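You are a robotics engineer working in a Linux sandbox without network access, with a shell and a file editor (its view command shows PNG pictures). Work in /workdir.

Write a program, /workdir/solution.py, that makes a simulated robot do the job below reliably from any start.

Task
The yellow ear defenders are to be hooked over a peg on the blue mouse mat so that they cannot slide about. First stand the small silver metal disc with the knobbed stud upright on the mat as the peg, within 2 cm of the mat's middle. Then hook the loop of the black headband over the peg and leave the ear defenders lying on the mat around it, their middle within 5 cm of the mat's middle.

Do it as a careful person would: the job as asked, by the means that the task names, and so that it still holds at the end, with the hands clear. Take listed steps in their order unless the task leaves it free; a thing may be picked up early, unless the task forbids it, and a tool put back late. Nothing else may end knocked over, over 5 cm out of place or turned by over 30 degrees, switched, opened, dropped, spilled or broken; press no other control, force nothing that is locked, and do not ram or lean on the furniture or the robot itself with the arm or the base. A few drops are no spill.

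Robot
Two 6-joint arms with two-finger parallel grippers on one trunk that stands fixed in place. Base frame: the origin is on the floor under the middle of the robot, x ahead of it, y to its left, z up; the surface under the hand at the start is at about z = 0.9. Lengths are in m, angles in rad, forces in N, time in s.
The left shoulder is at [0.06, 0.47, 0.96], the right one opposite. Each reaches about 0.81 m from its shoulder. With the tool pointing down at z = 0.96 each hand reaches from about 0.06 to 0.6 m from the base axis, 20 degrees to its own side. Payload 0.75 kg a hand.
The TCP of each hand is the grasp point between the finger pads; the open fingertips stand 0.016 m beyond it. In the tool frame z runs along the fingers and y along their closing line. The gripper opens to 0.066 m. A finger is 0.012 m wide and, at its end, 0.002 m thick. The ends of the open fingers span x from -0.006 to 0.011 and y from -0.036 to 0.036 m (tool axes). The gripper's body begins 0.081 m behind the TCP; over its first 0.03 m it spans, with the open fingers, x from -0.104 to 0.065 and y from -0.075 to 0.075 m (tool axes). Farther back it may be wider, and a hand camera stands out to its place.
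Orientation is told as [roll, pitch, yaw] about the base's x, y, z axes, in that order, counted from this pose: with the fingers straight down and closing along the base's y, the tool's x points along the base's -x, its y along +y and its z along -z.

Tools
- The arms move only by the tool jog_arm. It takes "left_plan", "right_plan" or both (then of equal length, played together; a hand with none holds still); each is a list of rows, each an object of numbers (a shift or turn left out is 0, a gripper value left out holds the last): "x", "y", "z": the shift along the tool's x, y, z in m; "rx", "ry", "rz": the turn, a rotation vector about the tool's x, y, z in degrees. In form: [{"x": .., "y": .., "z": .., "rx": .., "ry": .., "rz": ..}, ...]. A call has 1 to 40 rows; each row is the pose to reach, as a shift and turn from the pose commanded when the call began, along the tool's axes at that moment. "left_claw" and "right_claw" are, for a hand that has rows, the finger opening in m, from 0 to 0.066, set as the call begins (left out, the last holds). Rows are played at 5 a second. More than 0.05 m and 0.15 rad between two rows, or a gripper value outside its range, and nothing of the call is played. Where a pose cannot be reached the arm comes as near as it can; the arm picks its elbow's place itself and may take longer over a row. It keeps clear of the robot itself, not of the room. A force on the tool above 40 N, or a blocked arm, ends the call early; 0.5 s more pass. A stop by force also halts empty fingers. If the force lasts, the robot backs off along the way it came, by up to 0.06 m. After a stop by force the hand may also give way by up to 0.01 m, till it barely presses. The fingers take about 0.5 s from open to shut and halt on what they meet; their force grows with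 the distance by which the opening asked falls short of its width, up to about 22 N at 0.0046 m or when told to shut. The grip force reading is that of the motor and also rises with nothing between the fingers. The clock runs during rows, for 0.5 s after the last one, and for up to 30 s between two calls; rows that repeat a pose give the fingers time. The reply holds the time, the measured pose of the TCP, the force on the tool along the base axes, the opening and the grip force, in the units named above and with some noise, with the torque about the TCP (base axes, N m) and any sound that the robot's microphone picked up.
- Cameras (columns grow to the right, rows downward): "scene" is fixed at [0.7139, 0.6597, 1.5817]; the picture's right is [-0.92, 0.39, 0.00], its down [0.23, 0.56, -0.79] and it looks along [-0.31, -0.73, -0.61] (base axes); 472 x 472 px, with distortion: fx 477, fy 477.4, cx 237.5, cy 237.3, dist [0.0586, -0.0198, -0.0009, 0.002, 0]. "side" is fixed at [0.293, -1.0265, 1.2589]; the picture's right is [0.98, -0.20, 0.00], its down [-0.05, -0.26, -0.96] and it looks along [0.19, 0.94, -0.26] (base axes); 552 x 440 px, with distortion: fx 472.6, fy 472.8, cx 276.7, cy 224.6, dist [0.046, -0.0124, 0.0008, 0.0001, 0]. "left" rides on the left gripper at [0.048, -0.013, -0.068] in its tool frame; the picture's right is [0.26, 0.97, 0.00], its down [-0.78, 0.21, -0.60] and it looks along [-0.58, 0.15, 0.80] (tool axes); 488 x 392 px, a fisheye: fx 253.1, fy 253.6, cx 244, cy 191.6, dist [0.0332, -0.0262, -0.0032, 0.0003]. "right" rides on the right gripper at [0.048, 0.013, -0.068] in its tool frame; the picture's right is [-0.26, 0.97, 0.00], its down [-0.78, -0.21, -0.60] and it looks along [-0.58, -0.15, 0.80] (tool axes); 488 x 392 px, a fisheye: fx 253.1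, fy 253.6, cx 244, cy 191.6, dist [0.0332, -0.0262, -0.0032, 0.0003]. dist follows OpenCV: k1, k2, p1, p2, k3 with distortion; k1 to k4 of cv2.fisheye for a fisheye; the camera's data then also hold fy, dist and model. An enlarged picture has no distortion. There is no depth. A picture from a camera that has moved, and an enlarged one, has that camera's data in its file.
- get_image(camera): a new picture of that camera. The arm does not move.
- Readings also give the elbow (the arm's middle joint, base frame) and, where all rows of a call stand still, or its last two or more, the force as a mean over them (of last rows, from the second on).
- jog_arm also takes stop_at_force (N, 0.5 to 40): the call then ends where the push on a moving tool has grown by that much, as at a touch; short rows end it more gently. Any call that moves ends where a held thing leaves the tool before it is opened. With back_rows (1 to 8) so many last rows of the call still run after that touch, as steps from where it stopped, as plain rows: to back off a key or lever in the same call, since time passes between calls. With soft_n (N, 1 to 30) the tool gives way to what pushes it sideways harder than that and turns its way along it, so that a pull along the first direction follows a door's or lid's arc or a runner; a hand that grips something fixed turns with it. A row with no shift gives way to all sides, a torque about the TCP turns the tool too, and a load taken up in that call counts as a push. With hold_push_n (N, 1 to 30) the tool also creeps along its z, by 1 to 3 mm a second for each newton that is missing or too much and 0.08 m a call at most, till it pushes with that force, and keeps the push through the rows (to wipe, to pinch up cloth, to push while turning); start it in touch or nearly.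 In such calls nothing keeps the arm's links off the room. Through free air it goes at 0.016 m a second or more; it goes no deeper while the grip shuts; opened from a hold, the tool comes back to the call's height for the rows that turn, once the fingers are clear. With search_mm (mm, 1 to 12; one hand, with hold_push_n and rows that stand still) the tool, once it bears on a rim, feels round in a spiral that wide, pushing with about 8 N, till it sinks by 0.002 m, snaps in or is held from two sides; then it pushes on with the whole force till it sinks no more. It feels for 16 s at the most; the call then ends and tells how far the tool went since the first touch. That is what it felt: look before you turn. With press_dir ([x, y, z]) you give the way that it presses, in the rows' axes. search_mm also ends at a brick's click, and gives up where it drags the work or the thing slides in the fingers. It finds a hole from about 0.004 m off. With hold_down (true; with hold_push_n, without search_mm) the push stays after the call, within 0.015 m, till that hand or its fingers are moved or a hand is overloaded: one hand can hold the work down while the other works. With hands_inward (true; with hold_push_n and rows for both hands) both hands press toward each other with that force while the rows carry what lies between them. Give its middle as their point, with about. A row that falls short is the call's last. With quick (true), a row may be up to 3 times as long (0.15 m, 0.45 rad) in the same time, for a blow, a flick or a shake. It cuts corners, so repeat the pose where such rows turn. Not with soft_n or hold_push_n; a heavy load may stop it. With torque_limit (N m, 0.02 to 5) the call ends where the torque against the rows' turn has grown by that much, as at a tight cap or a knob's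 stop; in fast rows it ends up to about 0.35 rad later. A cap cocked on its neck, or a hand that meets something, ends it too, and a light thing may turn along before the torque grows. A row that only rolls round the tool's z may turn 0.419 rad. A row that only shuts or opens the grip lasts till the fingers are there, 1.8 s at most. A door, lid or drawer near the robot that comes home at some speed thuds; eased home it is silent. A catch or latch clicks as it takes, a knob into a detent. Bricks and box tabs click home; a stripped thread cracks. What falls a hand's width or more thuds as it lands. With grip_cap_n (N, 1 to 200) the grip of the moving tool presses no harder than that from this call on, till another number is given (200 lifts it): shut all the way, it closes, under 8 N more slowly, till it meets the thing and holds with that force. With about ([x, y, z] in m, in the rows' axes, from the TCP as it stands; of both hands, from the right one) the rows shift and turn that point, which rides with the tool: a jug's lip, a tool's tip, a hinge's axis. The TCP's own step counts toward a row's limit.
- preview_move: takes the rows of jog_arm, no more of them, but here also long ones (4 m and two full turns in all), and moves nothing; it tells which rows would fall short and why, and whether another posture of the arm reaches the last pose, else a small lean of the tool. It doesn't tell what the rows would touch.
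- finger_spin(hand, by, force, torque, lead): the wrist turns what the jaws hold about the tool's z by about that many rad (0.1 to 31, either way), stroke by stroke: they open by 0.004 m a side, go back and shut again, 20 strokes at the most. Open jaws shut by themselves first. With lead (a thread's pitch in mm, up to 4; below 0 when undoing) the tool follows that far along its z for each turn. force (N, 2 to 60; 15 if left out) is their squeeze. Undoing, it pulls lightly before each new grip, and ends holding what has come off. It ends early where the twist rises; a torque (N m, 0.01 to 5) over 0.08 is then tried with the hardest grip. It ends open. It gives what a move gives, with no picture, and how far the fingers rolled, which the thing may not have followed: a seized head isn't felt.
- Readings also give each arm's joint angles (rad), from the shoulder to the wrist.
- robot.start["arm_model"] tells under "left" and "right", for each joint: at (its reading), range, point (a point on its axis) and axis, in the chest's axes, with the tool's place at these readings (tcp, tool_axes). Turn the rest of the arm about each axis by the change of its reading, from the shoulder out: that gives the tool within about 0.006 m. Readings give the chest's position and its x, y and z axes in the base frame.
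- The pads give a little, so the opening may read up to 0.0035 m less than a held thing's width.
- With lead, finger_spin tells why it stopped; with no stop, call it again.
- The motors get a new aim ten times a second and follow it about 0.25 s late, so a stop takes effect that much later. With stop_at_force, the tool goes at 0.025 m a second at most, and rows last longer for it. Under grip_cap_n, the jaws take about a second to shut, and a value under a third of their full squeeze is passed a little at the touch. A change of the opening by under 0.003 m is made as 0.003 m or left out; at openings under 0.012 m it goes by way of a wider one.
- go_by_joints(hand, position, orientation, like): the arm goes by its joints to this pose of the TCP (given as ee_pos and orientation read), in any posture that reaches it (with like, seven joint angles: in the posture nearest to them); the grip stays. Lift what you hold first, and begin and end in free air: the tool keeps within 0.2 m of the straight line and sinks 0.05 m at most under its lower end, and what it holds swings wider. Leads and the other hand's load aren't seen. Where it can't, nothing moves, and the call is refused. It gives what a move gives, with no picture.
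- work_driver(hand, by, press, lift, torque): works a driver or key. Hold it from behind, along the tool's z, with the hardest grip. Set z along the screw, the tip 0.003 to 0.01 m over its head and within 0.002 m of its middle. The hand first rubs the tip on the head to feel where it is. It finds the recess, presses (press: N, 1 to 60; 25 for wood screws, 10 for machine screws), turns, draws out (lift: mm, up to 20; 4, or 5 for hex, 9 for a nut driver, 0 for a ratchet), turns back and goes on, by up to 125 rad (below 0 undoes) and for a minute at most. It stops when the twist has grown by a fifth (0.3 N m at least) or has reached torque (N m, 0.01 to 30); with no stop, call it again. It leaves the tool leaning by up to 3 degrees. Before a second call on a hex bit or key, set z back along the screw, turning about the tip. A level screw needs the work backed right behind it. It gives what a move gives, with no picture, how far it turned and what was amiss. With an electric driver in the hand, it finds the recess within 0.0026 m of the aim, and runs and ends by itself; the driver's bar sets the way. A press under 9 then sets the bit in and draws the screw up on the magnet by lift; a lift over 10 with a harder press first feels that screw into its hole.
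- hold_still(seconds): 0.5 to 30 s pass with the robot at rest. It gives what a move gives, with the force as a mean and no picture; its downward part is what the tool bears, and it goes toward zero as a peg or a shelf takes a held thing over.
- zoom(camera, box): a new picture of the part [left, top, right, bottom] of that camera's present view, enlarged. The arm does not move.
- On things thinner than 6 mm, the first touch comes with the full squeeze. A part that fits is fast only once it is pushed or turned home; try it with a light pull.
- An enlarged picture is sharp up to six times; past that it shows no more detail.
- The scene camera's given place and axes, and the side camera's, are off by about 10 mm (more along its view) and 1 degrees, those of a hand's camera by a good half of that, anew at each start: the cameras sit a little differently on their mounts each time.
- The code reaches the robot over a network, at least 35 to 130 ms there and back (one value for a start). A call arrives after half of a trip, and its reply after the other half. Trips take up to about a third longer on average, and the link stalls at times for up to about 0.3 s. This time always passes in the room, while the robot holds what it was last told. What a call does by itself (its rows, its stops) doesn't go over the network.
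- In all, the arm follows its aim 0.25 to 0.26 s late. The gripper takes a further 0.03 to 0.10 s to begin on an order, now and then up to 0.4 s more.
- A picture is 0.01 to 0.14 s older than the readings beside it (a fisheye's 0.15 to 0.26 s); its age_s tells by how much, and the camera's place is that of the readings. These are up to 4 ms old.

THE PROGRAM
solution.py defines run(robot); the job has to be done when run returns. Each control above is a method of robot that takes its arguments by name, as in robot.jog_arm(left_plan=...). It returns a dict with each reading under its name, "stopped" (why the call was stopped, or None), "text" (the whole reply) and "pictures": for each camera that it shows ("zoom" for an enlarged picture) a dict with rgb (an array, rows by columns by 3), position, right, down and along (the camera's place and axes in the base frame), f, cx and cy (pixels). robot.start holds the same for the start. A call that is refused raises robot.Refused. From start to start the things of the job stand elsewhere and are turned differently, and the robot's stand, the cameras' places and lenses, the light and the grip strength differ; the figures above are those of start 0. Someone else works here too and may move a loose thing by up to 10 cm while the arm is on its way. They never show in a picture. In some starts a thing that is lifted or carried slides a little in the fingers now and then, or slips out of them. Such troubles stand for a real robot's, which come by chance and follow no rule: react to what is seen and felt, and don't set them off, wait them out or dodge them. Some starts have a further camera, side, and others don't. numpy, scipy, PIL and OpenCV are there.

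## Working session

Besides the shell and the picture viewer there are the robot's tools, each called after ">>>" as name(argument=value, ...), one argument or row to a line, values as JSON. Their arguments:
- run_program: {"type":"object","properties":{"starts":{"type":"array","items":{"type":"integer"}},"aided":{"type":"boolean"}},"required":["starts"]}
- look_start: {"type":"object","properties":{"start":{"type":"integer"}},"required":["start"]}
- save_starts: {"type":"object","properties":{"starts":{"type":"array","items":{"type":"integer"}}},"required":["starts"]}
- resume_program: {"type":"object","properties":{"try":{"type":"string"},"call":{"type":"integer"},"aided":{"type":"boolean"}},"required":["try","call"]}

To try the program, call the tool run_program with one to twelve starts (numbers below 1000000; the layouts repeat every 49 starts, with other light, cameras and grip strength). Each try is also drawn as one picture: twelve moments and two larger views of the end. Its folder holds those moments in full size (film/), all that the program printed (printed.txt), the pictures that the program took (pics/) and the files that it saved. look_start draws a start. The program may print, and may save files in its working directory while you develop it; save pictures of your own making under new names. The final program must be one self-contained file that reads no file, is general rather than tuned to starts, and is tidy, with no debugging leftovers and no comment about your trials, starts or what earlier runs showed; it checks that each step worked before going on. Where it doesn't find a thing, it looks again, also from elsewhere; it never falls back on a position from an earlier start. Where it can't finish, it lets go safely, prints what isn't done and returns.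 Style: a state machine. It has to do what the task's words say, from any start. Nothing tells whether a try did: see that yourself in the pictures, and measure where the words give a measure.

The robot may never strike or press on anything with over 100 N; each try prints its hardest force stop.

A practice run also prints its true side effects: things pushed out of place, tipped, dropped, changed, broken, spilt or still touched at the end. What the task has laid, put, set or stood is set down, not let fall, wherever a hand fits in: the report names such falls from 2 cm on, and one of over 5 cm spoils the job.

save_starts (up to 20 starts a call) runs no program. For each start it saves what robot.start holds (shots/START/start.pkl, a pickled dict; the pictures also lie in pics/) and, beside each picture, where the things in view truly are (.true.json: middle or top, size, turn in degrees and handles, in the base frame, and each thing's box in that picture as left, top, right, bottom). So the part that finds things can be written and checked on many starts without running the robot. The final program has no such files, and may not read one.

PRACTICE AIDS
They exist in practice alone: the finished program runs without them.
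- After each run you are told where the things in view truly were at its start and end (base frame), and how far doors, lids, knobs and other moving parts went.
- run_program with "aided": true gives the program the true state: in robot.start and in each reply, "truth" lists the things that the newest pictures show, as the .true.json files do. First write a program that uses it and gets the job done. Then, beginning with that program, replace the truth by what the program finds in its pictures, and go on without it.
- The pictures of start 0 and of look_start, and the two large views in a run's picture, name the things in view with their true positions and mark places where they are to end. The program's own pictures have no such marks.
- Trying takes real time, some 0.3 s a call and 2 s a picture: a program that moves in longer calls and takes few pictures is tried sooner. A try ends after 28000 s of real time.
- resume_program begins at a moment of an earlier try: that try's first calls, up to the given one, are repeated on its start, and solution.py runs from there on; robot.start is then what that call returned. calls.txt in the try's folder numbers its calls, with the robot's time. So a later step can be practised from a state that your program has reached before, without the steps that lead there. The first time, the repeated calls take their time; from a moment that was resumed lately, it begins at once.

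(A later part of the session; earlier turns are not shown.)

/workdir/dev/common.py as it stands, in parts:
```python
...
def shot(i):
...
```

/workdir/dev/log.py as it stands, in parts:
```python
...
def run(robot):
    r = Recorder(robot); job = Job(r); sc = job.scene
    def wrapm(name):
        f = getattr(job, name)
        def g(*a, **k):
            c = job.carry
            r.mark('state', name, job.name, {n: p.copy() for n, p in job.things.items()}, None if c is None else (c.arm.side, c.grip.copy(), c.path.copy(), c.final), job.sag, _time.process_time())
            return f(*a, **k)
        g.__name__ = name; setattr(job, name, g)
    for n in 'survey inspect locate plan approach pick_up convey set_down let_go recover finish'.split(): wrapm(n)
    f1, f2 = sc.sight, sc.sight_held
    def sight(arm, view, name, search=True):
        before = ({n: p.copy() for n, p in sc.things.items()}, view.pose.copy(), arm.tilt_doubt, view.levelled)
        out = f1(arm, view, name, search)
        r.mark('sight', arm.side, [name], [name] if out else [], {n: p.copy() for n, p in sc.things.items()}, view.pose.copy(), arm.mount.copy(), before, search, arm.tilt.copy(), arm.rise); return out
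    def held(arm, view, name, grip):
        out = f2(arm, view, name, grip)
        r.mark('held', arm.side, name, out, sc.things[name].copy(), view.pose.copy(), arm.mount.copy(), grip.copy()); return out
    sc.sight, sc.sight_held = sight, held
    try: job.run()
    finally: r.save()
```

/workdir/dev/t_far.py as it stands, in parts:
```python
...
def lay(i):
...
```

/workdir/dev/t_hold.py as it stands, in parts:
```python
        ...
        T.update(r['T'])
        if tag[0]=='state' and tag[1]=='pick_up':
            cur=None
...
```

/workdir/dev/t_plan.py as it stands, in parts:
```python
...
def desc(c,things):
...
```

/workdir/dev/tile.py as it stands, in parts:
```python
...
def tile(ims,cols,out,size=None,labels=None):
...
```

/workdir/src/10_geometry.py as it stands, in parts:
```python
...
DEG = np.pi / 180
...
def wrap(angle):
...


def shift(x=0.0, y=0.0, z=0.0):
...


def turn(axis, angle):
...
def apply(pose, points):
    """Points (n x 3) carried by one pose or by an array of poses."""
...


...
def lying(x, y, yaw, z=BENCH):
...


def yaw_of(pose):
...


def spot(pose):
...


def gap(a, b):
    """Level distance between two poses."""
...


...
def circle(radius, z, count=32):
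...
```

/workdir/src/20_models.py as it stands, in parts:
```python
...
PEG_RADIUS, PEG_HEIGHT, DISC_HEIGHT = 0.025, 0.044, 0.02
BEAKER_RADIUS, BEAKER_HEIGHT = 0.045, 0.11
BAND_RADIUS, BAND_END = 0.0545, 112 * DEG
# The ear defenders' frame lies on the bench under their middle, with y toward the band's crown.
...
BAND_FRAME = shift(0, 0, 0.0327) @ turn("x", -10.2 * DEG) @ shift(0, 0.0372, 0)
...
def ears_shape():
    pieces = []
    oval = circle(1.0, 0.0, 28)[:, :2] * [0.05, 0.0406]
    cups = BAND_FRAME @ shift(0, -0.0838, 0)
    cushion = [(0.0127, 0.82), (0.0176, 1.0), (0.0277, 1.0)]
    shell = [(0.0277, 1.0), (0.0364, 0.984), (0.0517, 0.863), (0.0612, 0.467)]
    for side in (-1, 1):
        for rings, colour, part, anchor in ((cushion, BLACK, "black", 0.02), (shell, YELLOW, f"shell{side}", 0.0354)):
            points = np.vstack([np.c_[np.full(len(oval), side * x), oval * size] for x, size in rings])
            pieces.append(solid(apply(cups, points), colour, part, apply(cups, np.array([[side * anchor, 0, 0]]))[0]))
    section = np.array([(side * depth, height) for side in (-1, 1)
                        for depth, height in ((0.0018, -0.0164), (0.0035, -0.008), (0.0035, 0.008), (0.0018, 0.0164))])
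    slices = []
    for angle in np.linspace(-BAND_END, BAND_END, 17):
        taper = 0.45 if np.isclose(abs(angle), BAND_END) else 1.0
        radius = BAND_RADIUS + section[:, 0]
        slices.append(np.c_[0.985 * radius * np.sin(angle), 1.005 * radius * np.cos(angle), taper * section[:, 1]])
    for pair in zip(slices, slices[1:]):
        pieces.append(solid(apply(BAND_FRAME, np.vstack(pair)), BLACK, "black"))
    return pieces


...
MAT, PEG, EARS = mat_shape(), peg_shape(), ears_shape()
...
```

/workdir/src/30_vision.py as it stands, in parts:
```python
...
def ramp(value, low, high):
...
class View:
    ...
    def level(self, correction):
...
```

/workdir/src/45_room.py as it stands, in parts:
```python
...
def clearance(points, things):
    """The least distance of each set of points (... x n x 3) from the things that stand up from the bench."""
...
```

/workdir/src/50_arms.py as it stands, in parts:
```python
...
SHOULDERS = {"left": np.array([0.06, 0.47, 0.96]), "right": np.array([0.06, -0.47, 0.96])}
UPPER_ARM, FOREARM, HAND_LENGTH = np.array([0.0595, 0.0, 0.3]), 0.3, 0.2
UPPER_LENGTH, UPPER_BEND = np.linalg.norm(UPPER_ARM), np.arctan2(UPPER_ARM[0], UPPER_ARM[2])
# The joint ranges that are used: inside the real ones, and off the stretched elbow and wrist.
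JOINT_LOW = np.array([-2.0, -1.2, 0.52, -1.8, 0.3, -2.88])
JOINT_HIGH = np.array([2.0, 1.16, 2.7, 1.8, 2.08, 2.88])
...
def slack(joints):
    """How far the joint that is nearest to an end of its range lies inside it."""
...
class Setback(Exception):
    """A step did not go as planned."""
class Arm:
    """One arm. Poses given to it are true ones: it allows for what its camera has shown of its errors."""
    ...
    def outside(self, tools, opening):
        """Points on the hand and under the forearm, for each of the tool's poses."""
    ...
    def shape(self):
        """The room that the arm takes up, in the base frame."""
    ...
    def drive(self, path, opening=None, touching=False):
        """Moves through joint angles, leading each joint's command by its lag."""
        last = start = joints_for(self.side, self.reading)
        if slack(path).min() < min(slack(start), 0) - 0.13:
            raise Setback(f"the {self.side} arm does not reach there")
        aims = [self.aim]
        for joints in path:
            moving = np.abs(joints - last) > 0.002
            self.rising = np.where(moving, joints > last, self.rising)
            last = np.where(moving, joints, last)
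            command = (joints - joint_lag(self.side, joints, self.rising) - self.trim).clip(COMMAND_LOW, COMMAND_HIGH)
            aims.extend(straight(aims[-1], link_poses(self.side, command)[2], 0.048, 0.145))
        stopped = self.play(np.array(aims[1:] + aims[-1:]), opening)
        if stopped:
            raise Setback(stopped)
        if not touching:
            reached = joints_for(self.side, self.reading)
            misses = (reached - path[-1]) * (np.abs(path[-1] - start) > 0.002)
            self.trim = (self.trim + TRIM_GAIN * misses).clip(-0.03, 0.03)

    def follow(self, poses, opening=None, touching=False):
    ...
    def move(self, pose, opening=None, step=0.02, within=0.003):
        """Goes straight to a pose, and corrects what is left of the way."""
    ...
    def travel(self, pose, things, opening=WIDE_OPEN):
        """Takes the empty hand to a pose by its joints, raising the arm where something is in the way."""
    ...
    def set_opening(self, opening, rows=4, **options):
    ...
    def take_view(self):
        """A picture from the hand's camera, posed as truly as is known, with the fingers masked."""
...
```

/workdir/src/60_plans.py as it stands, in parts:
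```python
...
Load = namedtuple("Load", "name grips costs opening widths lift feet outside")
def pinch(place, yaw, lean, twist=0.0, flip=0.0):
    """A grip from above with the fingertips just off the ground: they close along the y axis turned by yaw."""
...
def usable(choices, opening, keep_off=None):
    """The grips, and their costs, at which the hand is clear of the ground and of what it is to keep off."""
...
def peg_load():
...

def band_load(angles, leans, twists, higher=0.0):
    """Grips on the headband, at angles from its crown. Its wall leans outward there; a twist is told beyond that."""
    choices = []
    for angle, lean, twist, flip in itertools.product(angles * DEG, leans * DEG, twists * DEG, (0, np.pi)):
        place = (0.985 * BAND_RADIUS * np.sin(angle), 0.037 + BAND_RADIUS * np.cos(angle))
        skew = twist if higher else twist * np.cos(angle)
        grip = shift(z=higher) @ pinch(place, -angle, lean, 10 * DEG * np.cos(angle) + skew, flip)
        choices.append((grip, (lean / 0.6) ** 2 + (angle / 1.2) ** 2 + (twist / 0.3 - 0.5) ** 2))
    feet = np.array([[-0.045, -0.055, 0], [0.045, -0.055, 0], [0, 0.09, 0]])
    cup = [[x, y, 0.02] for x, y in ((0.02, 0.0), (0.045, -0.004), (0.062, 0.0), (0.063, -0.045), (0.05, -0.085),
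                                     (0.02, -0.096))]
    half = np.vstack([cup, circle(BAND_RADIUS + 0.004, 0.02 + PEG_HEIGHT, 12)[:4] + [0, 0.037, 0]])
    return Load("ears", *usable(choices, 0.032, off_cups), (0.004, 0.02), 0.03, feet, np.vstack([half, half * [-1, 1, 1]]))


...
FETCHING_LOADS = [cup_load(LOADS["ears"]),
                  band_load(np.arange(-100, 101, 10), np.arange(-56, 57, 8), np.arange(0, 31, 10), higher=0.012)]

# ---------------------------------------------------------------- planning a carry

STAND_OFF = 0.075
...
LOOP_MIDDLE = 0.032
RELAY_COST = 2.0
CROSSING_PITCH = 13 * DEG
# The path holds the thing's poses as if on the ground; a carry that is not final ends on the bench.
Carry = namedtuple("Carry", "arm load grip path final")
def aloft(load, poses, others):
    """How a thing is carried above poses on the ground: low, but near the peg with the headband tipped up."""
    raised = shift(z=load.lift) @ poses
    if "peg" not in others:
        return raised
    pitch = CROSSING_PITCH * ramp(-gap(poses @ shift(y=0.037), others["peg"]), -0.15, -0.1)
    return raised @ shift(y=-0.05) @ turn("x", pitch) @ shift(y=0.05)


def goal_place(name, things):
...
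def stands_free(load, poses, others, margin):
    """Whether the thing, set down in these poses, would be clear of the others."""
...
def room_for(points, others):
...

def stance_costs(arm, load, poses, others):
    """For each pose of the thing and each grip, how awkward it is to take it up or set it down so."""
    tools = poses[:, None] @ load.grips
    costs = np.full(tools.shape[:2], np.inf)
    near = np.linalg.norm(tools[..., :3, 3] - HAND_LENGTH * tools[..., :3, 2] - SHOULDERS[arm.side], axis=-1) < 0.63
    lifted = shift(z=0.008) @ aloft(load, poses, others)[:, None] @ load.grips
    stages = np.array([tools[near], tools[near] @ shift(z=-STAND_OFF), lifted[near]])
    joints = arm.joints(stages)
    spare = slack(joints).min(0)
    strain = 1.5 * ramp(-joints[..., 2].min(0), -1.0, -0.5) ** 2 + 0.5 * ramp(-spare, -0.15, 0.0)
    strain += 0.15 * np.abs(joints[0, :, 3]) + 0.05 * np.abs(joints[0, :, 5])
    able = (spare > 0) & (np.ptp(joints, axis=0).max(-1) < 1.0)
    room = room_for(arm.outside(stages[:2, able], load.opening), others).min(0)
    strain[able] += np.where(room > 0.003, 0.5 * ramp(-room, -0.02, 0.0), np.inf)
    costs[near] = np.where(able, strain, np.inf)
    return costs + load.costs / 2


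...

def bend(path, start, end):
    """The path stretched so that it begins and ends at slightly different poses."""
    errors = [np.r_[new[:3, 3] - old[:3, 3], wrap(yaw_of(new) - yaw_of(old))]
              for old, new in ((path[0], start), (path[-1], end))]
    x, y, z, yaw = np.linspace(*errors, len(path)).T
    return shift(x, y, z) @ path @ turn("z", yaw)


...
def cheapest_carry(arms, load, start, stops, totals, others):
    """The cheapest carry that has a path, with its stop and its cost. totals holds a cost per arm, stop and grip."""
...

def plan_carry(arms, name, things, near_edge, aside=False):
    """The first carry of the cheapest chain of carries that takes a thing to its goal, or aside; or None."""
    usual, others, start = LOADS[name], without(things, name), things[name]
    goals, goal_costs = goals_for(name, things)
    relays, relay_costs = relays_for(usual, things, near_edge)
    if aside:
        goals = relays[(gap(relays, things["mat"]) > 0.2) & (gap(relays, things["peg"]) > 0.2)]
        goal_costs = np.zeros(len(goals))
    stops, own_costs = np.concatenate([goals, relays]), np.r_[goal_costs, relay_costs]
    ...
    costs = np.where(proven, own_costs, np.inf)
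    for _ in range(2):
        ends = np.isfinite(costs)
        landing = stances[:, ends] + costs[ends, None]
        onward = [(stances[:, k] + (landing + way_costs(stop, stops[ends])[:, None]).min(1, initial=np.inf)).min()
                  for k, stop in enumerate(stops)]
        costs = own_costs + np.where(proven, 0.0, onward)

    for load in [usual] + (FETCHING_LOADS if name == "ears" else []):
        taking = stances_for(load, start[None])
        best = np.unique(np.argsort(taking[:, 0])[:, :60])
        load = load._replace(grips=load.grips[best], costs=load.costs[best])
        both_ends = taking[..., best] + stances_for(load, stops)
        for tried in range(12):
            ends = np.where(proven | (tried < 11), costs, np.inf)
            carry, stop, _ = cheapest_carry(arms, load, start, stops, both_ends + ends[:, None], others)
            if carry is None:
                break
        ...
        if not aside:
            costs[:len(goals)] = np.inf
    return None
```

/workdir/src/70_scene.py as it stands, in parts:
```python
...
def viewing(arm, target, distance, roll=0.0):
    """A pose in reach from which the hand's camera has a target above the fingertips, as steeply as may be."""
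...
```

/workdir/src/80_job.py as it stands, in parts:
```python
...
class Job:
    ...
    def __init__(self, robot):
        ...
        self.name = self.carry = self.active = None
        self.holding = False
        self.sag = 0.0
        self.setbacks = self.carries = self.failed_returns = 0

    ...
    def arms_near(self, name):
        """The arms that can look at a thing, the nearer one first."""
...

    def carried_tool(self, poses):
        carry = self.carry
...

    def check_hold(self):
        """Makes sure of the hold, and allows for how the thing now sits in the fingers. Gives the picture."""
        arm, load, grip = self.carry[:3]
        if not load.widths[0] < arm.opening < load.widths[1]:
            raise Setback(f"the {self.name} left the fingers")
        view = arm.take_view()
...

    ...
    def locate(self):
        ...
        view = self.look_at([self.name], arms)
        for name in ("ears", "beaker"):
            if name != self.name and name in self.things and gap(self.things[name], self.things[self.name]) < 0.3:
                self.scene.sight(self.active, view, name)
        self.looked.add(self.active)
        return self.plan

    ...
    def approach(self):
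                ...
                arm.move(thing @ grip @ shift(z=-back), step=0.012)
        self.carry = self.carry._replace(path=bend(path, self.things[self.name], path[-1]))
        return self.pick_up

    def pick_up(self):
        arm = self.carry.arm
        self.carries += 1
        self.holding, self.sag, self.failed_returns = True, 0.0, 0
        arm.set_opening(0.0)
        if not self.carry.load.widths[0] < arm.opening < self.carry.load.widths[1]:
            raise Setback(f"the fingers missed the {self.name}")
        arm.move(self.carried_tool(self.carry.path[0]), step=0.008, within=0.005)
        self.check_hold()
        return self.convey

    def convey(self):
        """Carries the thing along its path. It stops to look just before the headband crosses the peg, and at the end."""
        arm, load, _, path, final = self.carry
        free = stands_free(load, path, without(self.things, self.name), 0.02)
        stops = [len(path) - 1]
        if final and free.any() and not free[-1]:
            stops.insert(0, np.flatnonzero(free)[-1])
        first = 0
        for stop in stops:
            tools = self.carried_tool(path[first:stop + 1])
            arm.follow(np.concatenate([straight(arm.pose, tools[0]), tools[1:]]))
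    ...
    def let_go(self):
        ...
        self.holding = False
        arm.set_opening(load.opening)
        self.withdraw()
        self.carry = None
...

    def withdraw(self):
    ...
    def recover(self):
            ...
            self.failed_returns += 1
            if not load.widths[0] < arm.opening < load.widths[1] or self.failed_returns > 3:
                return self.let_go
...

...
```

```bash
cd /workdir && python3 - <<'E'
p='src/50_arms.py'; s=open(p).read()
s=s.replace('''# The joint ranges that are used: inside the real ones, and off the stretched elbow and wrist.
JOINT_LOW = np.array([-2.0, -1.2, 0.52,''','''# The joint ranges that are used: inside the real ones, off the straight wrist, and off the stretched
# elbow, where the joints' friction reads as a large force.
JOINT_LOW = np.array([-2.0, -1.2, 0.61,''')
s=s.replace("min(slack(start), 0) - 0.13","min(slack(start), 0) - 0.18")
open(p,'w').write(s)

p='src/60_plans.py'; s=open(p).read()
i=s.index('def band_load('); j=s.index('# ---------------------------------------------------------------- planning a carry')
s=s[:i]+'''def band_load():
    """Grips on the headband, at angles from its crown. Its wall leans outward there; a twist is told beyond that."""
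    choices = []
    for angle, lean, twist, flip in itertools.product(
            np.arange(-80, 81, 20) * DEG, np.array([-44, -34, -23, -12, 0, 12, 23, 34, 44]) * DEG, (0, 12 * DEG), (0, np.pi)):
        place = (0.985 * BAND_RADIUS * np.sin(angle), 0.037 + BAND_RADIUS * np.cos(angle))
        choices.append((pinch(place, -angle, lean, (10 * DEG + twist) * np.cos(angle), flip),
                        (lean / 0.6) ** 2 + (angle / 1.1) ** 2 + (twist / 0.3 - 0.5) ** 2))
    feet = np.array([[-0.045, -0.055, 0], [0.045, -0.055, 0], [0, 0.09, 0]])
    cup = [[x, y, 0.02] for x, y in ((0.02, 0.0), (0.045, -0.004), (0.062, 0.0), (0.063, -0.045), (0.05, -0.085),
                                     (0.02, -0.096))]
    half = np.vstack([cup, circle(BAND_RADIUS + 0.004, 0.02 + PEG_HEIGHT, 12)[:4] + [0, 0.037, 0]])
    return Load("ears", *usable(choices, 0.032, off_cups), (0.004, 0.02), 0.03, feet, np.vstack([half, half * [-1, 1, 1]]))


def cup_load(load):
    """Grips on one ear cup, with a finger between the cushions."""
    choices = [(shift(side * 0.039, -0.045, 0.041) @ turn("z", np.pi / 2) @ turn("y", np.pi - lean) @ turn("z", flip)
                @ shift(-0.0025, 0, -0.031), (lean / 0.9) ** 2)
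               for side, lean, flip in itertools.product((-1, 1), np.array([0, 15, 30, 42, 54, 66]) * DEG, (0, np.pi))]
    return Load("ears", *usable(choices, 0.062), (0.038, 0.056), 0.018, load.feet, load.outside)


def dragging_load(load, depth=0.017):
    """Slanting holds over the headband's upper edge. They reach farthest, but are not fit for lifting."""
    choices = []
    for angle, lean, twist, flip in itertools.product(
            np.arange(-100, 101, 10) * DEG, np.arange(-54, 55, 6) * DEG, np.array([0, 15, 28, 38, 46]) * DEG, (0, np.pi)):
        edge = BAND_FRAME @ turn("z", -angle) @ shift(0, BAND_RADIUS, BAND_HALF_WIDTH)
        grip = (edge @ turn("x", -twist) @ shift(y=depth * np.tan(twist) / 2) @ turn("y", np.pi + lean) @ turn("z", flip)
                @ shift(-0.0025, 0, depth / np.sqrt(np.cos(lean)) - 0.0183))
        choices.append((grip, (lean / 1.2) ** 2 + (twist / 1.2) ** 2 + (angle / 3) ** 2))
    return Load("ears", *usable(choices, 0.04, off_cups), (0.003, 0.036), 0.0, load.feet, load.outside)


LOADS = {"peg": peg_load(), "ears": band_load()}
# These serve only to bring the ear defenders to where the usual grips reach.
BY_CUP, DRAGGED = cup_load(LOADS["ears"]), dragging_load(LOADS["ears"])


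'''+s[j:]
s=s.replace('''    raised = shift(z=load.lift) @ poses
    if "peg" not in others:''','''    raised = shift(z=load.lift) @ poses
    if "peg" not in others or not load.lift:''')
old=s[s.index('def stance_costs('):s.index('def bend(')]
new='''def leeway(load, joints):
    """The slack of the joints. To drag a thing, the arm may stretch a little farther than to carry it."""
    return slack(joints + np.eye(6)[2] * (0.0 if load.lift else 0.07))


def stance_costs(arm, load, poses, others):
    """For each pose of the thing and each grip, how awkward it is to take it up or set it down so."""
    tools = poses[:, None] @ load.grips
    costs = np.full(tools.shape[:2], np.inf)
    near = np.linalg.norm(tools[..., :3, 3] - HAND_LENGTH * tools[..., :3, 2] - SHOULDERS[arm.side], axis=-1) < 0.63
    lifted = shift(z=load.lift / 4) @ aloft(load, poses, others)[:, None] @ load.grips
    stages = np.array([tools[near], tools[near] @ shift(z=-STAND_OFF), lifted[near]])
    joints = arm.joints(stages)
    spare = leeway(load, joints).min(0)
    strain = 1.8 * ramp(-joints[..., 2].min(0), -1.05, -0.54) ** 2 + 0.5 * ramp(-spare, -0.15, 0.0)
    strain += 0.15 * np.abs(joints[0, :, 3]) + 0.05 * np.abs(joints[0, :, 5])
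    able = (spare > 0) & (np.ptp(joints, axis=0).max(-1) < 1.0)
    room = room_for(arm.outside(stages[:2, able], load.opening), others).min(0)
    strain[able] += np.where(room > 0.003, 0.5 * ramp(-room, -0.02, 0.0), np.inf)
    costs[near] = np.where(able, strain, np.inf)
    return costs + load.costs / 2


def find_path(arm, load, grip, start, end, others):
    """The shortest way with one bend that is in reach and clear; or None."""
    ring = circle(0.09, 0.0, 8)[:, :2]
    middle = (spot(start) + spot(end)) / 2
    bends = np.vstack([middle, middle + ring, middle + 1.8 * ring, spot(start) + ring, spot(end) + ring])
    bends, turned = np.repeat(bends, 3, axis=0), np.tile([0.5, 0.1, 0.9], len(bends))
    length = np.linalg.norm(bends - spot(start), axis=1) + np.linalg.norm(spot(end) - bends, axis=1)
    corners = np.stack(np.broadcast_arrays(np.r_[spot(start), 0.0], np.c_[bends, turned], np.r_[spot(end), 1.0]))
    x, y, share = np.concatenate([np.linspace(*corners[:2], 12, endpoint=False), np.linspace(*corners[1:], 13)]).T
    poses = lying(x, y, yaw_of(start) + share * wrap(yaw_of(end) - yaw_of(start)), max(start[2, 3], end[2, 3]))
    tools = aloft(load, poses, others) @ grip
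    joints = arm.joints(tools)
    able = (leeway(load, joints).min(1) > -0.02) & (np.abs(np.diff(joints, axis=1)).max((1, 2)) < 0.7)
    if not able.any():
        return None
    poses = poses[able]
    room = room_for(np.concatenate([apply(poses, load.outside), arm.outside(tools[able], load.widths[1])], -2), others)
    leaving, arriving = room[:, :1] + 0.25 * gap(poses, start), room[:, -1:] + 0.25 * gap(poses, end)
    lack = (np.minimum(leaving, arriving).clip(max=0.025) - room).max(1)
    best = np.argmin(length[able] + 0.04 * np.abs(turned[able] - 0.5) + 30 * lack.clip(0))
    if lack[best] > 0.012 or (room[best] < leaving[best].clip(max=0.0) - 0.003).any():
        return None
    return np.concatenate([poses[best], end[None]])


'''
s=s.replace(old,new)
i=s.index('def plan_carry(')
s=s[:i]+'''def plan_drag(arms, start, others):
    """A short pull that brings the ear defenders nearer to an arm; or None."""
    for arm in sorted(arms, key=lambda arm: np.linalg.norm(spot(start) - SHOULDERS[arm.side][:2])):
        bearing = np.arctan2(*(SHOULDERS[arm.side][:2] - spot(start))[::-1]) + np.arange(-45, 46, 15) * DEG
        stops = shift(DRAG * np.cos(bearing), DRAG * np.sin(bearing)) @ start
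        stops = stops[stands_free(DRAGGED, stops, others, 0.02)]
        stances = stance_costs(arm, DRAGGED, np.concatenate([start[None], stops]), others)
        carry = cheapest_carry([arm], DRAGGED, start, stops, (stances[0] + stances[1:])[None], others)[0]
        if carry is not None:
            return carry
    return None


'''+s[i:]
s=s.replace('''    for load in [usual] + (FETCHING_LOADS if name == "ears" else []):''','''    for load in (usual, BY_CUP) if name == "ears" else (usual,):''')
s=s.replace('''            costs[:len(goals)] = np.inf
    return None''','''            costs[:len(goals)] = np.inf
    return plan_drag(arms, start, others) if name == "ears" else None''')
s=s.replace('RELAY_COST = 2.0\n','RELAY_COST = 2.0\nDRAG = 0.11\n')
open(p,'w').write(s)

p='src/20_models.py'; s=open(p).read()
s=s.replace("BAND_RADIUS, BAND_END = 0.0545, 112 * DEG","BAND_RADIUS, BAND_HALF_WIDTH, BAND_END = 0.0545, 0.0164, 112 * DEG")
s=s.replace('''    section = np.array([(side * depth, height) for side in (-1, 1)
                        for depth, height in ((0.0018, -0.0164), (0.0035, -0.008), (0.0035, 0.008), (0.0018, 0.0164))])''','''    section = np.array([(side * depth, share * BAND_HALF_WIDTH) for side in (-1, 1)
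                        for depth, share in ((0.0018, -1.0), (0.0035, -0.5), (0.0035, 0.5), (0.0018, 1.0))])''')
open(p,'w').write(s)

p='src/80_job.py'; s=open(p).read()
s=s.replace('''        self.carry = self.carry._replace(path=bend(path, self.things[self.name], path[-1]))
        return self.pick_up

    def pick_up(self):
        arm = self.carry.arm
        self.carries += 1
        self.holding, self.sag, self.failed_returns = True, 0.0, 0
        arm.set_opening(0.0)
        if not self.carry.load.widths[0] < arm.opening < self.carry.load.widths[1]:
            raise Setback(f"the fingers missed the {self.name}")
        arm.move(self.carried_tool(self.carry.path[0]), step=0.008, within=0.005)
        self.check_hold()
        return self.convey
''','''        self.carry = self.carry._replace(path=bend(path, self.things[self.name], path[-1]))
        return self.grasp

    def grasp(self):
        """Shuts the fingers: firmly to lift, lightly to drag."""
        arm, load = self.carry[:2]
        self.carries += 1
        self.holding, self.sag, self.failed_returns = True, 0.0, 0
        arm.set_opening(0.0, **({"rows": 4, "grip_cap_n": 200} if load.lift else {"rows": 9, "grip_cap_n": 4}))
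        if not self.gripping():
            raise Setback(f"the fingers missed the {self.name}")
        return self.lift if load.lift else self.drag

    def drag(self):
        """Pulls the ear defenders nearer over the bench; where they come to lie is looked at afterward."""
        arm, _, grip, path, _ = self.carry
        arm.follow(path[1::2] @ grip, touching=True)
        return self.let_go

    def lift(self):
        self.carry.arm.move(self.carried_tool(self.carry.path[0]), step=0.008, within=0.005)
        self.check_hold()
        return self.convey
''')
s=s.replace('''    def check_hold(self):
        """Makes sure of the hold, and allows for how the thing now sits in the fingers. Gives the picture."""
        arm, load, grip = self.carry[:3]
        if not load.widths[0] < arm.opening < load.widths[1]:
''','''    def gripping(self):
        least, most = self.carry.load.widths
        return least < self.carry.arm.opening < most

    def check_hold(self):
        """Makes sure of the hold, and allows for how the thing now sits in the fingers. Gives the picture."""
        arm, load, grip = self.carry[:3]
        if not self.gripping():
''')
s=s.replace("if not load.widths[0] < arm.opening < load.widths[1] or self.failed_returns > 3:","if not self.gripping() or not load.lift or self.failed_returns > 3:")
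s=s.replace("        arm.set_opening(load.opening)\n        self.withdraw()","        arm.set_opening(load.opening, rows=4 if load.lift else 7)\n        self.withdraw()")
old=s[s.index("        for name in (\"ears\", \"beaker\"):\n            if name != self.name"):s.index("        self.looked.add(self.active)")]
s=s.replace(old,'''        if self.name == "peg" and gap(self.things["ears"], self.things["peg"]) < 0.3:
            self.scene.sight(self.active, view, "ears")
        if "beaker" in self.things and not self.beaker_checked and self.active is self.arms_near("beaker")[0]:
            self.check_beaker(self.active)
''')
s=s.replace('''    def carried_tool(self, poses):''','''    def check_beaker(self, arm):
        """Looks closely at the beaker, so that the arm can keep clear of it."""
        arm.travel(viewing(arm, self.things["beaker"][:3, 3] + [0, 0, BEAKER_HEIGHT], 0.17), self.things)
        view = arm.take_view()
        view.level(shift())
        self.beaker_checked = self.scene.sight(arm, view, "beaker")

    def carried_tool(self, poses):''')
s=s.replace("        self.holding = False\n        self.sag = 0.0","        self.holding = self.beaker_checked = False\n        self.sag = 0.0")
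open(p,'w').write(s)
E
sed -i "s/approach pick_up convey/approach grasp drag lift convey/" dev/log.py; sed -i "s/tag\[1\]=='pick_up'/tag[1] in('pick_up','grasp')/" dev/t_hold.py
cat > dev/t_plan2.py <<'E'
from t_far import *
rng=np.random.default_rng(int(sys.argv[2])); rep=int(sys.argv[3])
for i in eval(sys.argv[1]):
  for k in range(rep):
    s,th=lay(i); arms=[Arm(None,s,h) for h in SHOULDERS]; T=shot(i)[1]
    edge=min(th['peg'][0,3]-0.025,apply(th['mat'],MAT[0].points)[:,0].min(),apply(th['ears'],LOADS['ears'].feet)[:,0].min())
    for a in arms: a.tilt=rng.normal(0,0.04,3)
    if k:
        for _ in range(100):
            an=rng.uniform(0,7); r=rng.uniform(0.06,0.1); p=shift(r*np.cos(an),r*np.sin(an))@th['ears']@turn('z',rng.normal(0,0.1)); P=apply(p,LOADS['ears'].outside)
            if clearance(P*[1,1,0]+[0,0,.91],{k:v for k,v in th.items() if k=='beaker'})>-0.01 and P[:,0].max()<0.84 and P[:,0].min()>edge-0.03 and (len(sys.argv)<5 or np.cos(an+0.5)>0.3): th['ears']=p; break
    th['peg']=goal_place('peg',th); out='%2d %.2f %.2f %4.0f'%(i,*spot(th['ears']),yaw_of(th['ears'])/DEG); t0=time.time(); n=0
    for _ in range(5):
        c=plan_carry(arms,'ears',th,edge); n+=1
        if c is None: out+=' | FAIL'; break
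        out+=' | '+{0.062:'CUP ',0.04:'DRAG '}.get(c.load.opening,'')+desc(c,th); th['ears']=c.path[-1]
        P=apply(c.path,c.load.outside).reshape(-1,3); out+=' sy%.0f'%(100*(th['mat'][1,3]-P[:,1]).max()) if c.final else ''
        if c.final: break
    print(out,'%.1fs'%((time.time()-t0)/n),flush=True)
E
cd dev; export OMP_NUM_THREADS=1; (timeout 570 python3 t_plan2.py "[13,17,8,5,0]" 0 8 far > /tmp/a.txt &  timeout 570 python3 t_plan2.py "[35,34,38,28,22,18,11]" 0 6 far > /tmp/b.txt; wait); cat /tmp/a.txt /tmp/b.txt
```

```text
13 0.71 0.06  158 | DRAG L phi 77 tw47 ln 6 dy   0 L0.11 el0.76 ->(0.60 0.04 158) | R phi-18 tw21 ln32 dy  -8 L0.32 el0.87 sy6 0.9s
13 0.72 -0.01  157 | DRAG R phi 42 tw45 ln 7 dy   0 L0.12 el0.82 ->(0.70 -0.12 157) | R phi  5 tw22 ln21 dy -22 L0.18 el0.81 sy6 0.9s
13 0.75 -0.01  159 | FAIL 0.9s
13 0.74 -0.03  168 | DRAG R phi 32 tw47 ln 7 dy   0 L0.11 el0.69 ->(0.64 -0.01 168) | R phi  6 tw22 ln31 dy -33 L0.28 el0.97 sy6 0.9s
13 0.73 -0.03  158 | DRAG R phi 42 tw45 ln 2 dy   0 L0.11 el0.86 ->(0.62 -0.01 158) | R phi  0 tw22 ln21 dy  -8 L0.27 el0.92 sy6 1.0s
13 0.75 0.01  157 | FAIL 1.1s
13 0.70 -0.04  157 | R phi-17 tw21 ln41 dy -37 L0.28 el0.87 sy6 0.9s
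13 0.77 0.10  171 | FAIL 0.8s
17 0.63 0.18  -85 | CUP L phi-158 tw 0 ln30 dy -95 L0.22 el1.17 ->(0.45 0.05 180) | R phi -3 tw22 ln 0 dy -60 L0.26 el0.79 sy6 1.8s
17 0.71 0.22 -103 | CUP L phi-158 tw 0 ln30 dy -77 L0.31 el1.10 ->(0.45 0.05 180) | R phi -1 tw22 ln11 dy -15 L0.24 el1.04 sy6 1.9s
17 0.68 0.12  -84 | CUP L phi-159 tw 0 ln42 dy -96 L0.24 el1.04 ->(0.45 0.05 180) | R phi -3 tw22 ln 0 dy -60 L0.26 el0.75 sy6 1.7s
17 0.68 0.14  -72 | CUP L phi-159 tw 0 ln42 dy -78 L0.24 el0.90 ->(0.45 0.05 -150) | R phi 19 tw21 ln11 dy   0 L0.23 el1.04 sy6 2.2s
17 0.69 0.16  -93 | CUP L phi-159 tw 0 ln42 dy -87 L0.26 el1.15 ->(0.45 0.05 180) | R phi -3 tw22 ln 0 dy -60 L0.26 el0.79 sy6 2.1s
17 0.69 0.23  -91 | CUP L phi-158 tw 0 ln30 dy -89 L0.30 el1.23 ->(0.45 0.05 180) | R phi -1 tw22 ln11 dy -15 L0.24 el0.99 sy6 1.7s
17 0.63 0.09  -82 | CUP L phi-159 tw 0 ln42 dy -98 L0.19 el0.99 ->(0.45 0.05 180) | R phi -1 tw22 ln11 dy -15 L0.24 el0.99 sy6 1.8s
17 0.71 0.13  -97 | CUP L phi-159 tw 0 ln42 dy -83 L0.27 el0.96 ->(0.45 0.05 180) | R phi -3 tw22 ln 0 dy -60 L0.26 el0.89 sy6 1.9s
 8 0.68 0.28  -16 | L phi-60 tw11 ln23 dy  16 L0.19 el1.01 ->(0.54 0.15 0) | L phi  3 tw22 ln 0 dy  30 L0.16 el1.17 ->(0.49 0.00 30) | R phi-41 tw17 ln32 dy -45 L0.28 el0.99 sy13 1.4s
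 8 0.74 0.28  -18 | L phi-45 tw17 ln32 dy  18 L0.41 el0.80 ->(0.49 -0.05 0) | R phi-41 tw17 ln32 dy   0 L0.38 el0.82 sy17 0.9s
 8 0.77 0.29  -18 | DRAG L phi-81 tw39 ln 9 dy   0 L0.11 el0.99 ->(0.66 0.26 -18) | L phi-41 tw17 ln32 dy  18 L0.35 el0.88 ->(0.49 -0.05 0) | R phi-41 tw17 ln32 dy   0 L0.38 el0.85 sy17 0.9s
 8 0.76 0.34  -17 | DRAG L phi-101 tw43 ln12 dy   0 L0.11 el0.99 ->(0.66 0.28 -17) | L phi-60 tw11 ln23 dy  17 L0.18 el1.02 ->(0.54 0.15 0) | L phi  3 tw22 ln 0 dy  30 L0.16 el1.09 ->(0.49 0.00 30) | R phi-41 tw17 ln32 dy -45 L0.28 el0.98 sy13 1.1s
 8 0.76 0.29  -10 | L phi-45 tw17 ln32 dy  10 L0.43 el0.67 ->(0.49 -0.05 0) | R phi-60 tw11 ln23 dy   0 L0.38 el0.95 sy17 1.0s
 8 0.74 0.30  -22 | DRAG L phi-90 tw28 ln 6 dy   0 L0.11 el0.92 ->(0.63 0.30 -22) | L phi-84 tw 4 ln12 dy  22 L0.17 el1.11 ->(0.54 0.15 0) | L phi  3 tw22 ln 0 dy  30 L0.16 el1.27 ->(0.49 0.00 30) | R phi-41 tw17 ln32 dy -45 L0.28 el0.98 sy13 1.6s
 8 0.68 0.19  -15 | L phi-21 tw21 ln32 dy  45 L0.27 el1.10 ->(0.49 0.00 30) | R phi-41 tw17 ln32 dy -45 L0.28 el1.09 sy13 1.2s
 8 0.74 0.30  -15 | DRAG L phi-100 tw36 ln 5 dy   0 L0.11 el1.07 ->(0.63 0.30 -15) | L phi-64 tw 5 ln12 dy  15 L0.17 el1.06 ->(0.54 0.15 0) | L phi  3 tw22 ln 0 dy  30 L0.16 el1.14 ->(0.49 0.00 30) | R phi-41 tw17 ln32 dy -45 L0.28 el0.97 sy13 1.4s
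 5 0.65 0.26    6 | L phi-62 tw11 ln 0 dy  24 L0.36 el0.95 ->(0.40 0.00 30) | R phi-40 tw17 ln22 dy -15 L0.41 el1.02 sy20 2.0s
 5 0.72 0.19    6 | L phi-20 tw21 ln21 dy  -6 L0.46 el0.94 ->(0.40 -0.15 0) | R phi-20 tw21 ln21 dy  60 L0.36 el0.69 sy20 2.6s
 5 0.68 0.19   -1 | L phi-24 tw21 ln21 dy  31 L0.30 el0.98 ->(0.45 0.00 30) | R phi-40 tw17 ln22 dy -15 L0.38 el1.04 sy20 3.0s
 5 0.65 0.18   12 | L phi  1 tw22 ln11 dy -12 L0.37 el1.03 ->(0.40 -0.10 0) | R phi-40 tw17 ln22 dy  15 L0.31 el0.99 sy19 2.7s
 5 0.65 0.18   12 | L phi-17 tw21 ln 0 dy  18 L0.28 el0.99 ->(0.45 0.00 30) | R phi-40 tw17 ln22 dy -15 L0.38 el1.08 sy20 4.1s
 5 0.72 0.28    5 | DRAG L phi-90 tw28 ln 5 dy   0 L0.11 el1.06 ->(0.61 0.28 5) | L phi-62 tw11 ln 0 dy  25 L0.35 el1.16 ->(0.40 0.00 30) | R phi-40 tw17 ln22 dy -15 L0.41 el1.04 sy20 2.2s
 5 0.72 0.22    4 | L phi-25 tw21 ln32 dy  26 L0.35 el1.04 ->(0.45 0.00 30) | R phi-40 tw17 ln22 dy -15 L0.38 el1.01 sy20 2.7s
 5 0.65 0.18    5 | L phi-20 tw21 ln21 dy  -5 L0.37 el1.06 ->(0.40 -0.10 0) | R phi-20 tw21 ln21 dy  45 L0.31 el0.97 sy18 2.8s
 0 0.60 0.15  127 | L phi 19 tw21 ln11 dy  -7 L0.14 el1.17 ->(0.49 0.05 120) | R phi -3 tw22 ln 0 dy   0 L0.33 el0.99 sy6 3.8s
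 0 0.66 0.18  128 | L phi 20 tw21 ln21 dy  -8 L0.24 el1.03 ->(0.49 0.00 120) | R phi  3 tw22 ln 0 dy   0 L0.29 el1.10 sy6 3.4s
 0 0.65 0.09  130 | L phi 20 tw21 ln21 dy -10 L0.14 el0.85 ->(0.54 0.00 120) | R phi  3 tw22 ln 0 dy   0 L0.27 el1.10 sy6 3.2s
 0 0.66 0.12  129 | L phi 21 tw21 ln32 dy  -9 L0.17 el1.08 ->(0.54 0.00 120) | R phi  3 tw22 ln 0 dy   0 L0.27 el1.02 sy6 3.0s
 0 0.62 0.09  125 | L phi 20 tw21 ln21 dy  -5 L0.15 el0.97 ->(0.49 0.00 120) | R phi  3 tw22 ln 0 dy   0 L0.29 el0.98 sy6 3.2s
 0 0.66 0.14  132 | L phi 20 tw21 ln21 dy -12 L0.18 el0.93 ->(0.54 0.00 120) | R phi  3 tw22 ln 0 dy   0 L0.27 el1.08 sy6 3.6s
 0 0.67 0.20  129 | L phi 19 tw21 ln11 dy  -9 L0.22 el0.90 ->(0.49 0.05 120) | R phi  3 tw22 ln 0 dy   0 L0.33 el1.02 sy6 3.7s
 0 0.67 0.17  128 | L phi 20 tw21 ln21 dy  -8 L0.24 el1.04 ->(0.49 0.00 120) | R phi  3 tw22 ln 0 dy   0 L0.29 el1.07 sy6 3.6s
35 0.65 0.19 -113 | CUP L phi158 tw 0 ln30 dy -67 L0.18 el1.05 ->(0.54 0.05 180) | R phi  1 tw22 ln31 dy -15 L0.24 el0.96 sy6 0.7s
35 0.71 0.17 -120 | CUP L phi159 tw 0 ln42 dy -60 L0.24 el1.12 ->(0.54 0.00 180) | R phi 24 tw21 ln21 dy   0 L0.19 el0.86 sy6 0.8s
35 0.72 0.24 -112 | CUP L phi159 tw 0 ln42 dy -68 L0.30 el1.07 ->(0.54 0.00 180) | R phi 20 tw21 ln21 dy   0 L0.19 el0.94 sy6 0.8s
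35 0.72 0.19 -102 | CUP L phi159 tw 0 ln42 dy -78 L0.22 el0.93 ->(0.54 0.05 180) | R phi 24 tw21 ln21 dy   0 L0.23 el0.84 sy6 0.6s
35 0.70 0.14 -117 | CUP L phi159 tw 0 ln42 dy -63 L0.19 el1.13 ->(0.54 0.05 180) | R phi 24 tw21 ln21 dy   0 L0.23 el0.84 sy6 0.6s
35 0.71 0.25 -109 | CUP L phi159 tw 0 ln42 dy -71 L0.26 el1.20 ->(0.54 0.05 180) | R phi 24 tw21 ln21 dy   0 L0.23 el0.86 sy6 0.7s
34 0.62 0.19  -93 | CUP L phi158 tw 0 ln30 dy -57 L0.16 el1.08 ->(0.54 0.05 -150) | R phi 21 tw21 ln32 dy   0 L0.19 el0.91 sy6 0.8s
34 0.64 0.09  -90 | CUP L phi-158 tw 0 ln30 dy -60 L0.11 el0.96 ->(0.54 0.05 -150) | R phi 21 tw21 ln32 dy   0 L0.19 el0.93 sy6 0.9s
34 0.68 0.21  -87 | CUP L phi-158 tw 0 ln30 dy -63 L0.21 el1.03 ->(0.54 0.05 -150) | R phi 21 tw21 ln32 dy  15 L0.20 el1.00 sy6 0.8s
34 0.68 0.20  -89 | CUP L phi-158 tw 0 ln30 dy -61 L0.20 el1.02 ->(0.54 0.05 -150) | R phi 21 tw21 ln32 dy   0 L0.19 el0.99 sy6 0.7s
34 0.68 0.20  -85 | CUP L phi-158 tw 0 ln30 dy -65 L0.20 el1.02 ->(0.54 0.05 -150) | R phi 21 tw21 ln32 dy   0 L0.19 el0.95 sy6 0.7s
34 0.70 0.21  -95 | CUP L phi-158 tw 0 ln30 dy -55 L0.23 el0.97 ->(0.54 0.05 -150) | R phi 21 tw21 ln32 dy   0 L0.19 el1.01 sy6 0.7s
38 0.63 0.20   96 | L phi -1 tw22 ln11 dy  -6 L0.22 el0.95 ->(0.54 0.00 90) | R phi  1 tw22 ln11 dy  15 L0.24 el0.67 sy6 1.0s
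38 0.68 0.14   95 | L phi  0 tw22 ln21 dy  -5 L0.20 el1.05 ->(0.54 0.00 90) | R phi  1 tw22 ln11 dy  15 L0.24 el0.62 sy6 1.0s
38 0.63 0.10   95 | L phi 19 tw21 ln11 dy  -5 L0.13 el1.07 ->(0.54 0.00 90) | R phi  1 tw22 ln11 dy  15 L0.24 el0.76 sy6 1.1s
38 0.70 0.24   96 | L phi -1 tw22 ln11 dy  -6 L0.29 el1.03 ->(0.54 0.00 90) | R phi  1 tw22 ln11 dy  15 L0.24 el0.67 sy6 1.0s
38 0.69 0.23   93 | L phi -1 tw22 ln11 dy  -3 L0.27 el1.08 ->(0.54 0.00 90) | R phi  1 tw22 ln11 dy  15 L0.24 el0.64 sy6 1.0s
38 0.70 0.21   93 | L phi -1 tw22 ln11 dy  -3 L0.26 el0.88 ->(0.54 0.00 90) | R phi  1 tw22 ln11 dy  15 L0.24 el0.60 sy6 1.0s
28 0.55 0.10  128 | L phi 38 tw17 ln11 dy  22 L0.07 el1.07 ->(0.49 0.05 150) | R phi  6 tw22 ln31 dy  15 L0.38 el0.83 sy6 1.0s
28 0.63 0.14  110 | L phi -1 tw22 ln11 dy -50 L0.23 el1.07 ->(0.49 -0.05 60) | R phi-21 tw21 ln32 dy -45 L0.41 el0.87 sy18 2.1s
28 0.60 0.04  129 | R phi-37 tw17 ln42 dy  21 L0.29 el0.68 sy6 1.3s
28 0.60 0.06  141 | R phi-14 tw21 ln32 dy   9 L0.30 el0.59 sy6 1.1s
28 0.61 0.08  120 | L phi 20 tw21 ln21 dy  30 L0.12 el0.84 ->(0.49 0.05 150) | R phi  6 tw22 ln31 dy  15 L0.38 el0.86 sy6 0.9s
28 0.56 0.01  131 | R phi-17 tw21 ln41 dy  19 L0.27 el0.83 sy6 1.0s
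22 0.50 0.05  122 | R phi -3 tw22 ln 0 dy  28 L0.34 el1.09 sy6 3.6s
22 0.51 -0.02  126 | R phi -3 tw22 ln 0 dy  24 L0.26 el1.35 sy6 3.4s
22 0.57 0.06  122 | R phi 15 tw21 ln21 dy  28 L0.37 el0.88 sy6 5.0s
22 0.53 -0.03  116 | R phi -3 tw22 ln 0 dy  19 L0.26 el1.28 sy6 3.9s
22 0.58 0.05  134 | R phi -3 tw22 ln 0 dy  16 L0.34 el0.75 sy6 3.5s
22 0.56 0.10  120 | R phi 14 tw21 ln32 dy  30 L0.39 el0.71 sy6 3.5s
18 0.48 0.02 -140 | R phi 20 tw21 ln21 dy  20 L0.33 el1.00 sy6 3.1s
18 0.57 -0.01 -139 | R phi 41 tw17 ln32 dy  19 L0.35 el0.92 sy6 2.9s
18 0.57 0.03 -144 | R phi 22 tw21 ln41 dy  24 L0.38 el1.01 sy6 2.9s
18 0.53 0.06 -131 | R phi 41 tw17 ln32 dy  11 L0.38 el0.80 sy6 3.0s
18 0.51 -0.07 -135 | R phi 38 tw17 ln11 dy  15 L0.25 el1.11 sy6 3.5s
18 0.48 -0.07 -149 | R phi -1 tw22 ln11 dy  29 L0.25 el0.99 sy6 3.3s
11 0.52 0.12  -90 | CUP L phi-156 tw 0 ln15 dy -60 L0.17 el1.22 ->(0.40 0.00 -150) | R phi 20 tw21 ln21 dy -30 L0.35 el0.88 sy6 2.3s
11 0.52 0.04  -84 | CUP L phi-158 tw 0 ln30 dy -66 L0.11 el1.15 ->(0.45 -0.05 -150) | R phi 40 tw17 ln22 dy   0 L0.27 el0.92 sy6 2.1s
11 0.53 0.05  -84 | CUP L phi-158 tw 0 ln30 dy -66 L0.12 el1.17 ->(0.45 -0.05 -150) | R phi 20 tw21 ln21 dy -30 L0.28 el0.98 sy6 2.3s
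11 0.59 0.14  -91 | CUP L phi158 tw 0 ln30 dy -59 L0.27 el0.98 ->(0.40 -0.05 -150) | R phi 20 tw21 ln21 dy -30 L0.32 el0.91 sy6 2.5s
11 0.59 0.08  -92 | CUP L phi-158 tw 0 ln30 dy -58 L0.19 el1.04 ->(0.45 -0.05 -150) | R phi 20 tw21 ln21 dy -30 L0.28 el0.90 sy6 2.3s
11 0.53 0.04  -91 | CUP L phi-158 tw 0 ln30 dy -59 L0.15 el1.02 ->(0.40 -0.05 -150) | R phi 20 tw21 ln21 dy -15 L0.32 el0.97 sy6 2.5s
```

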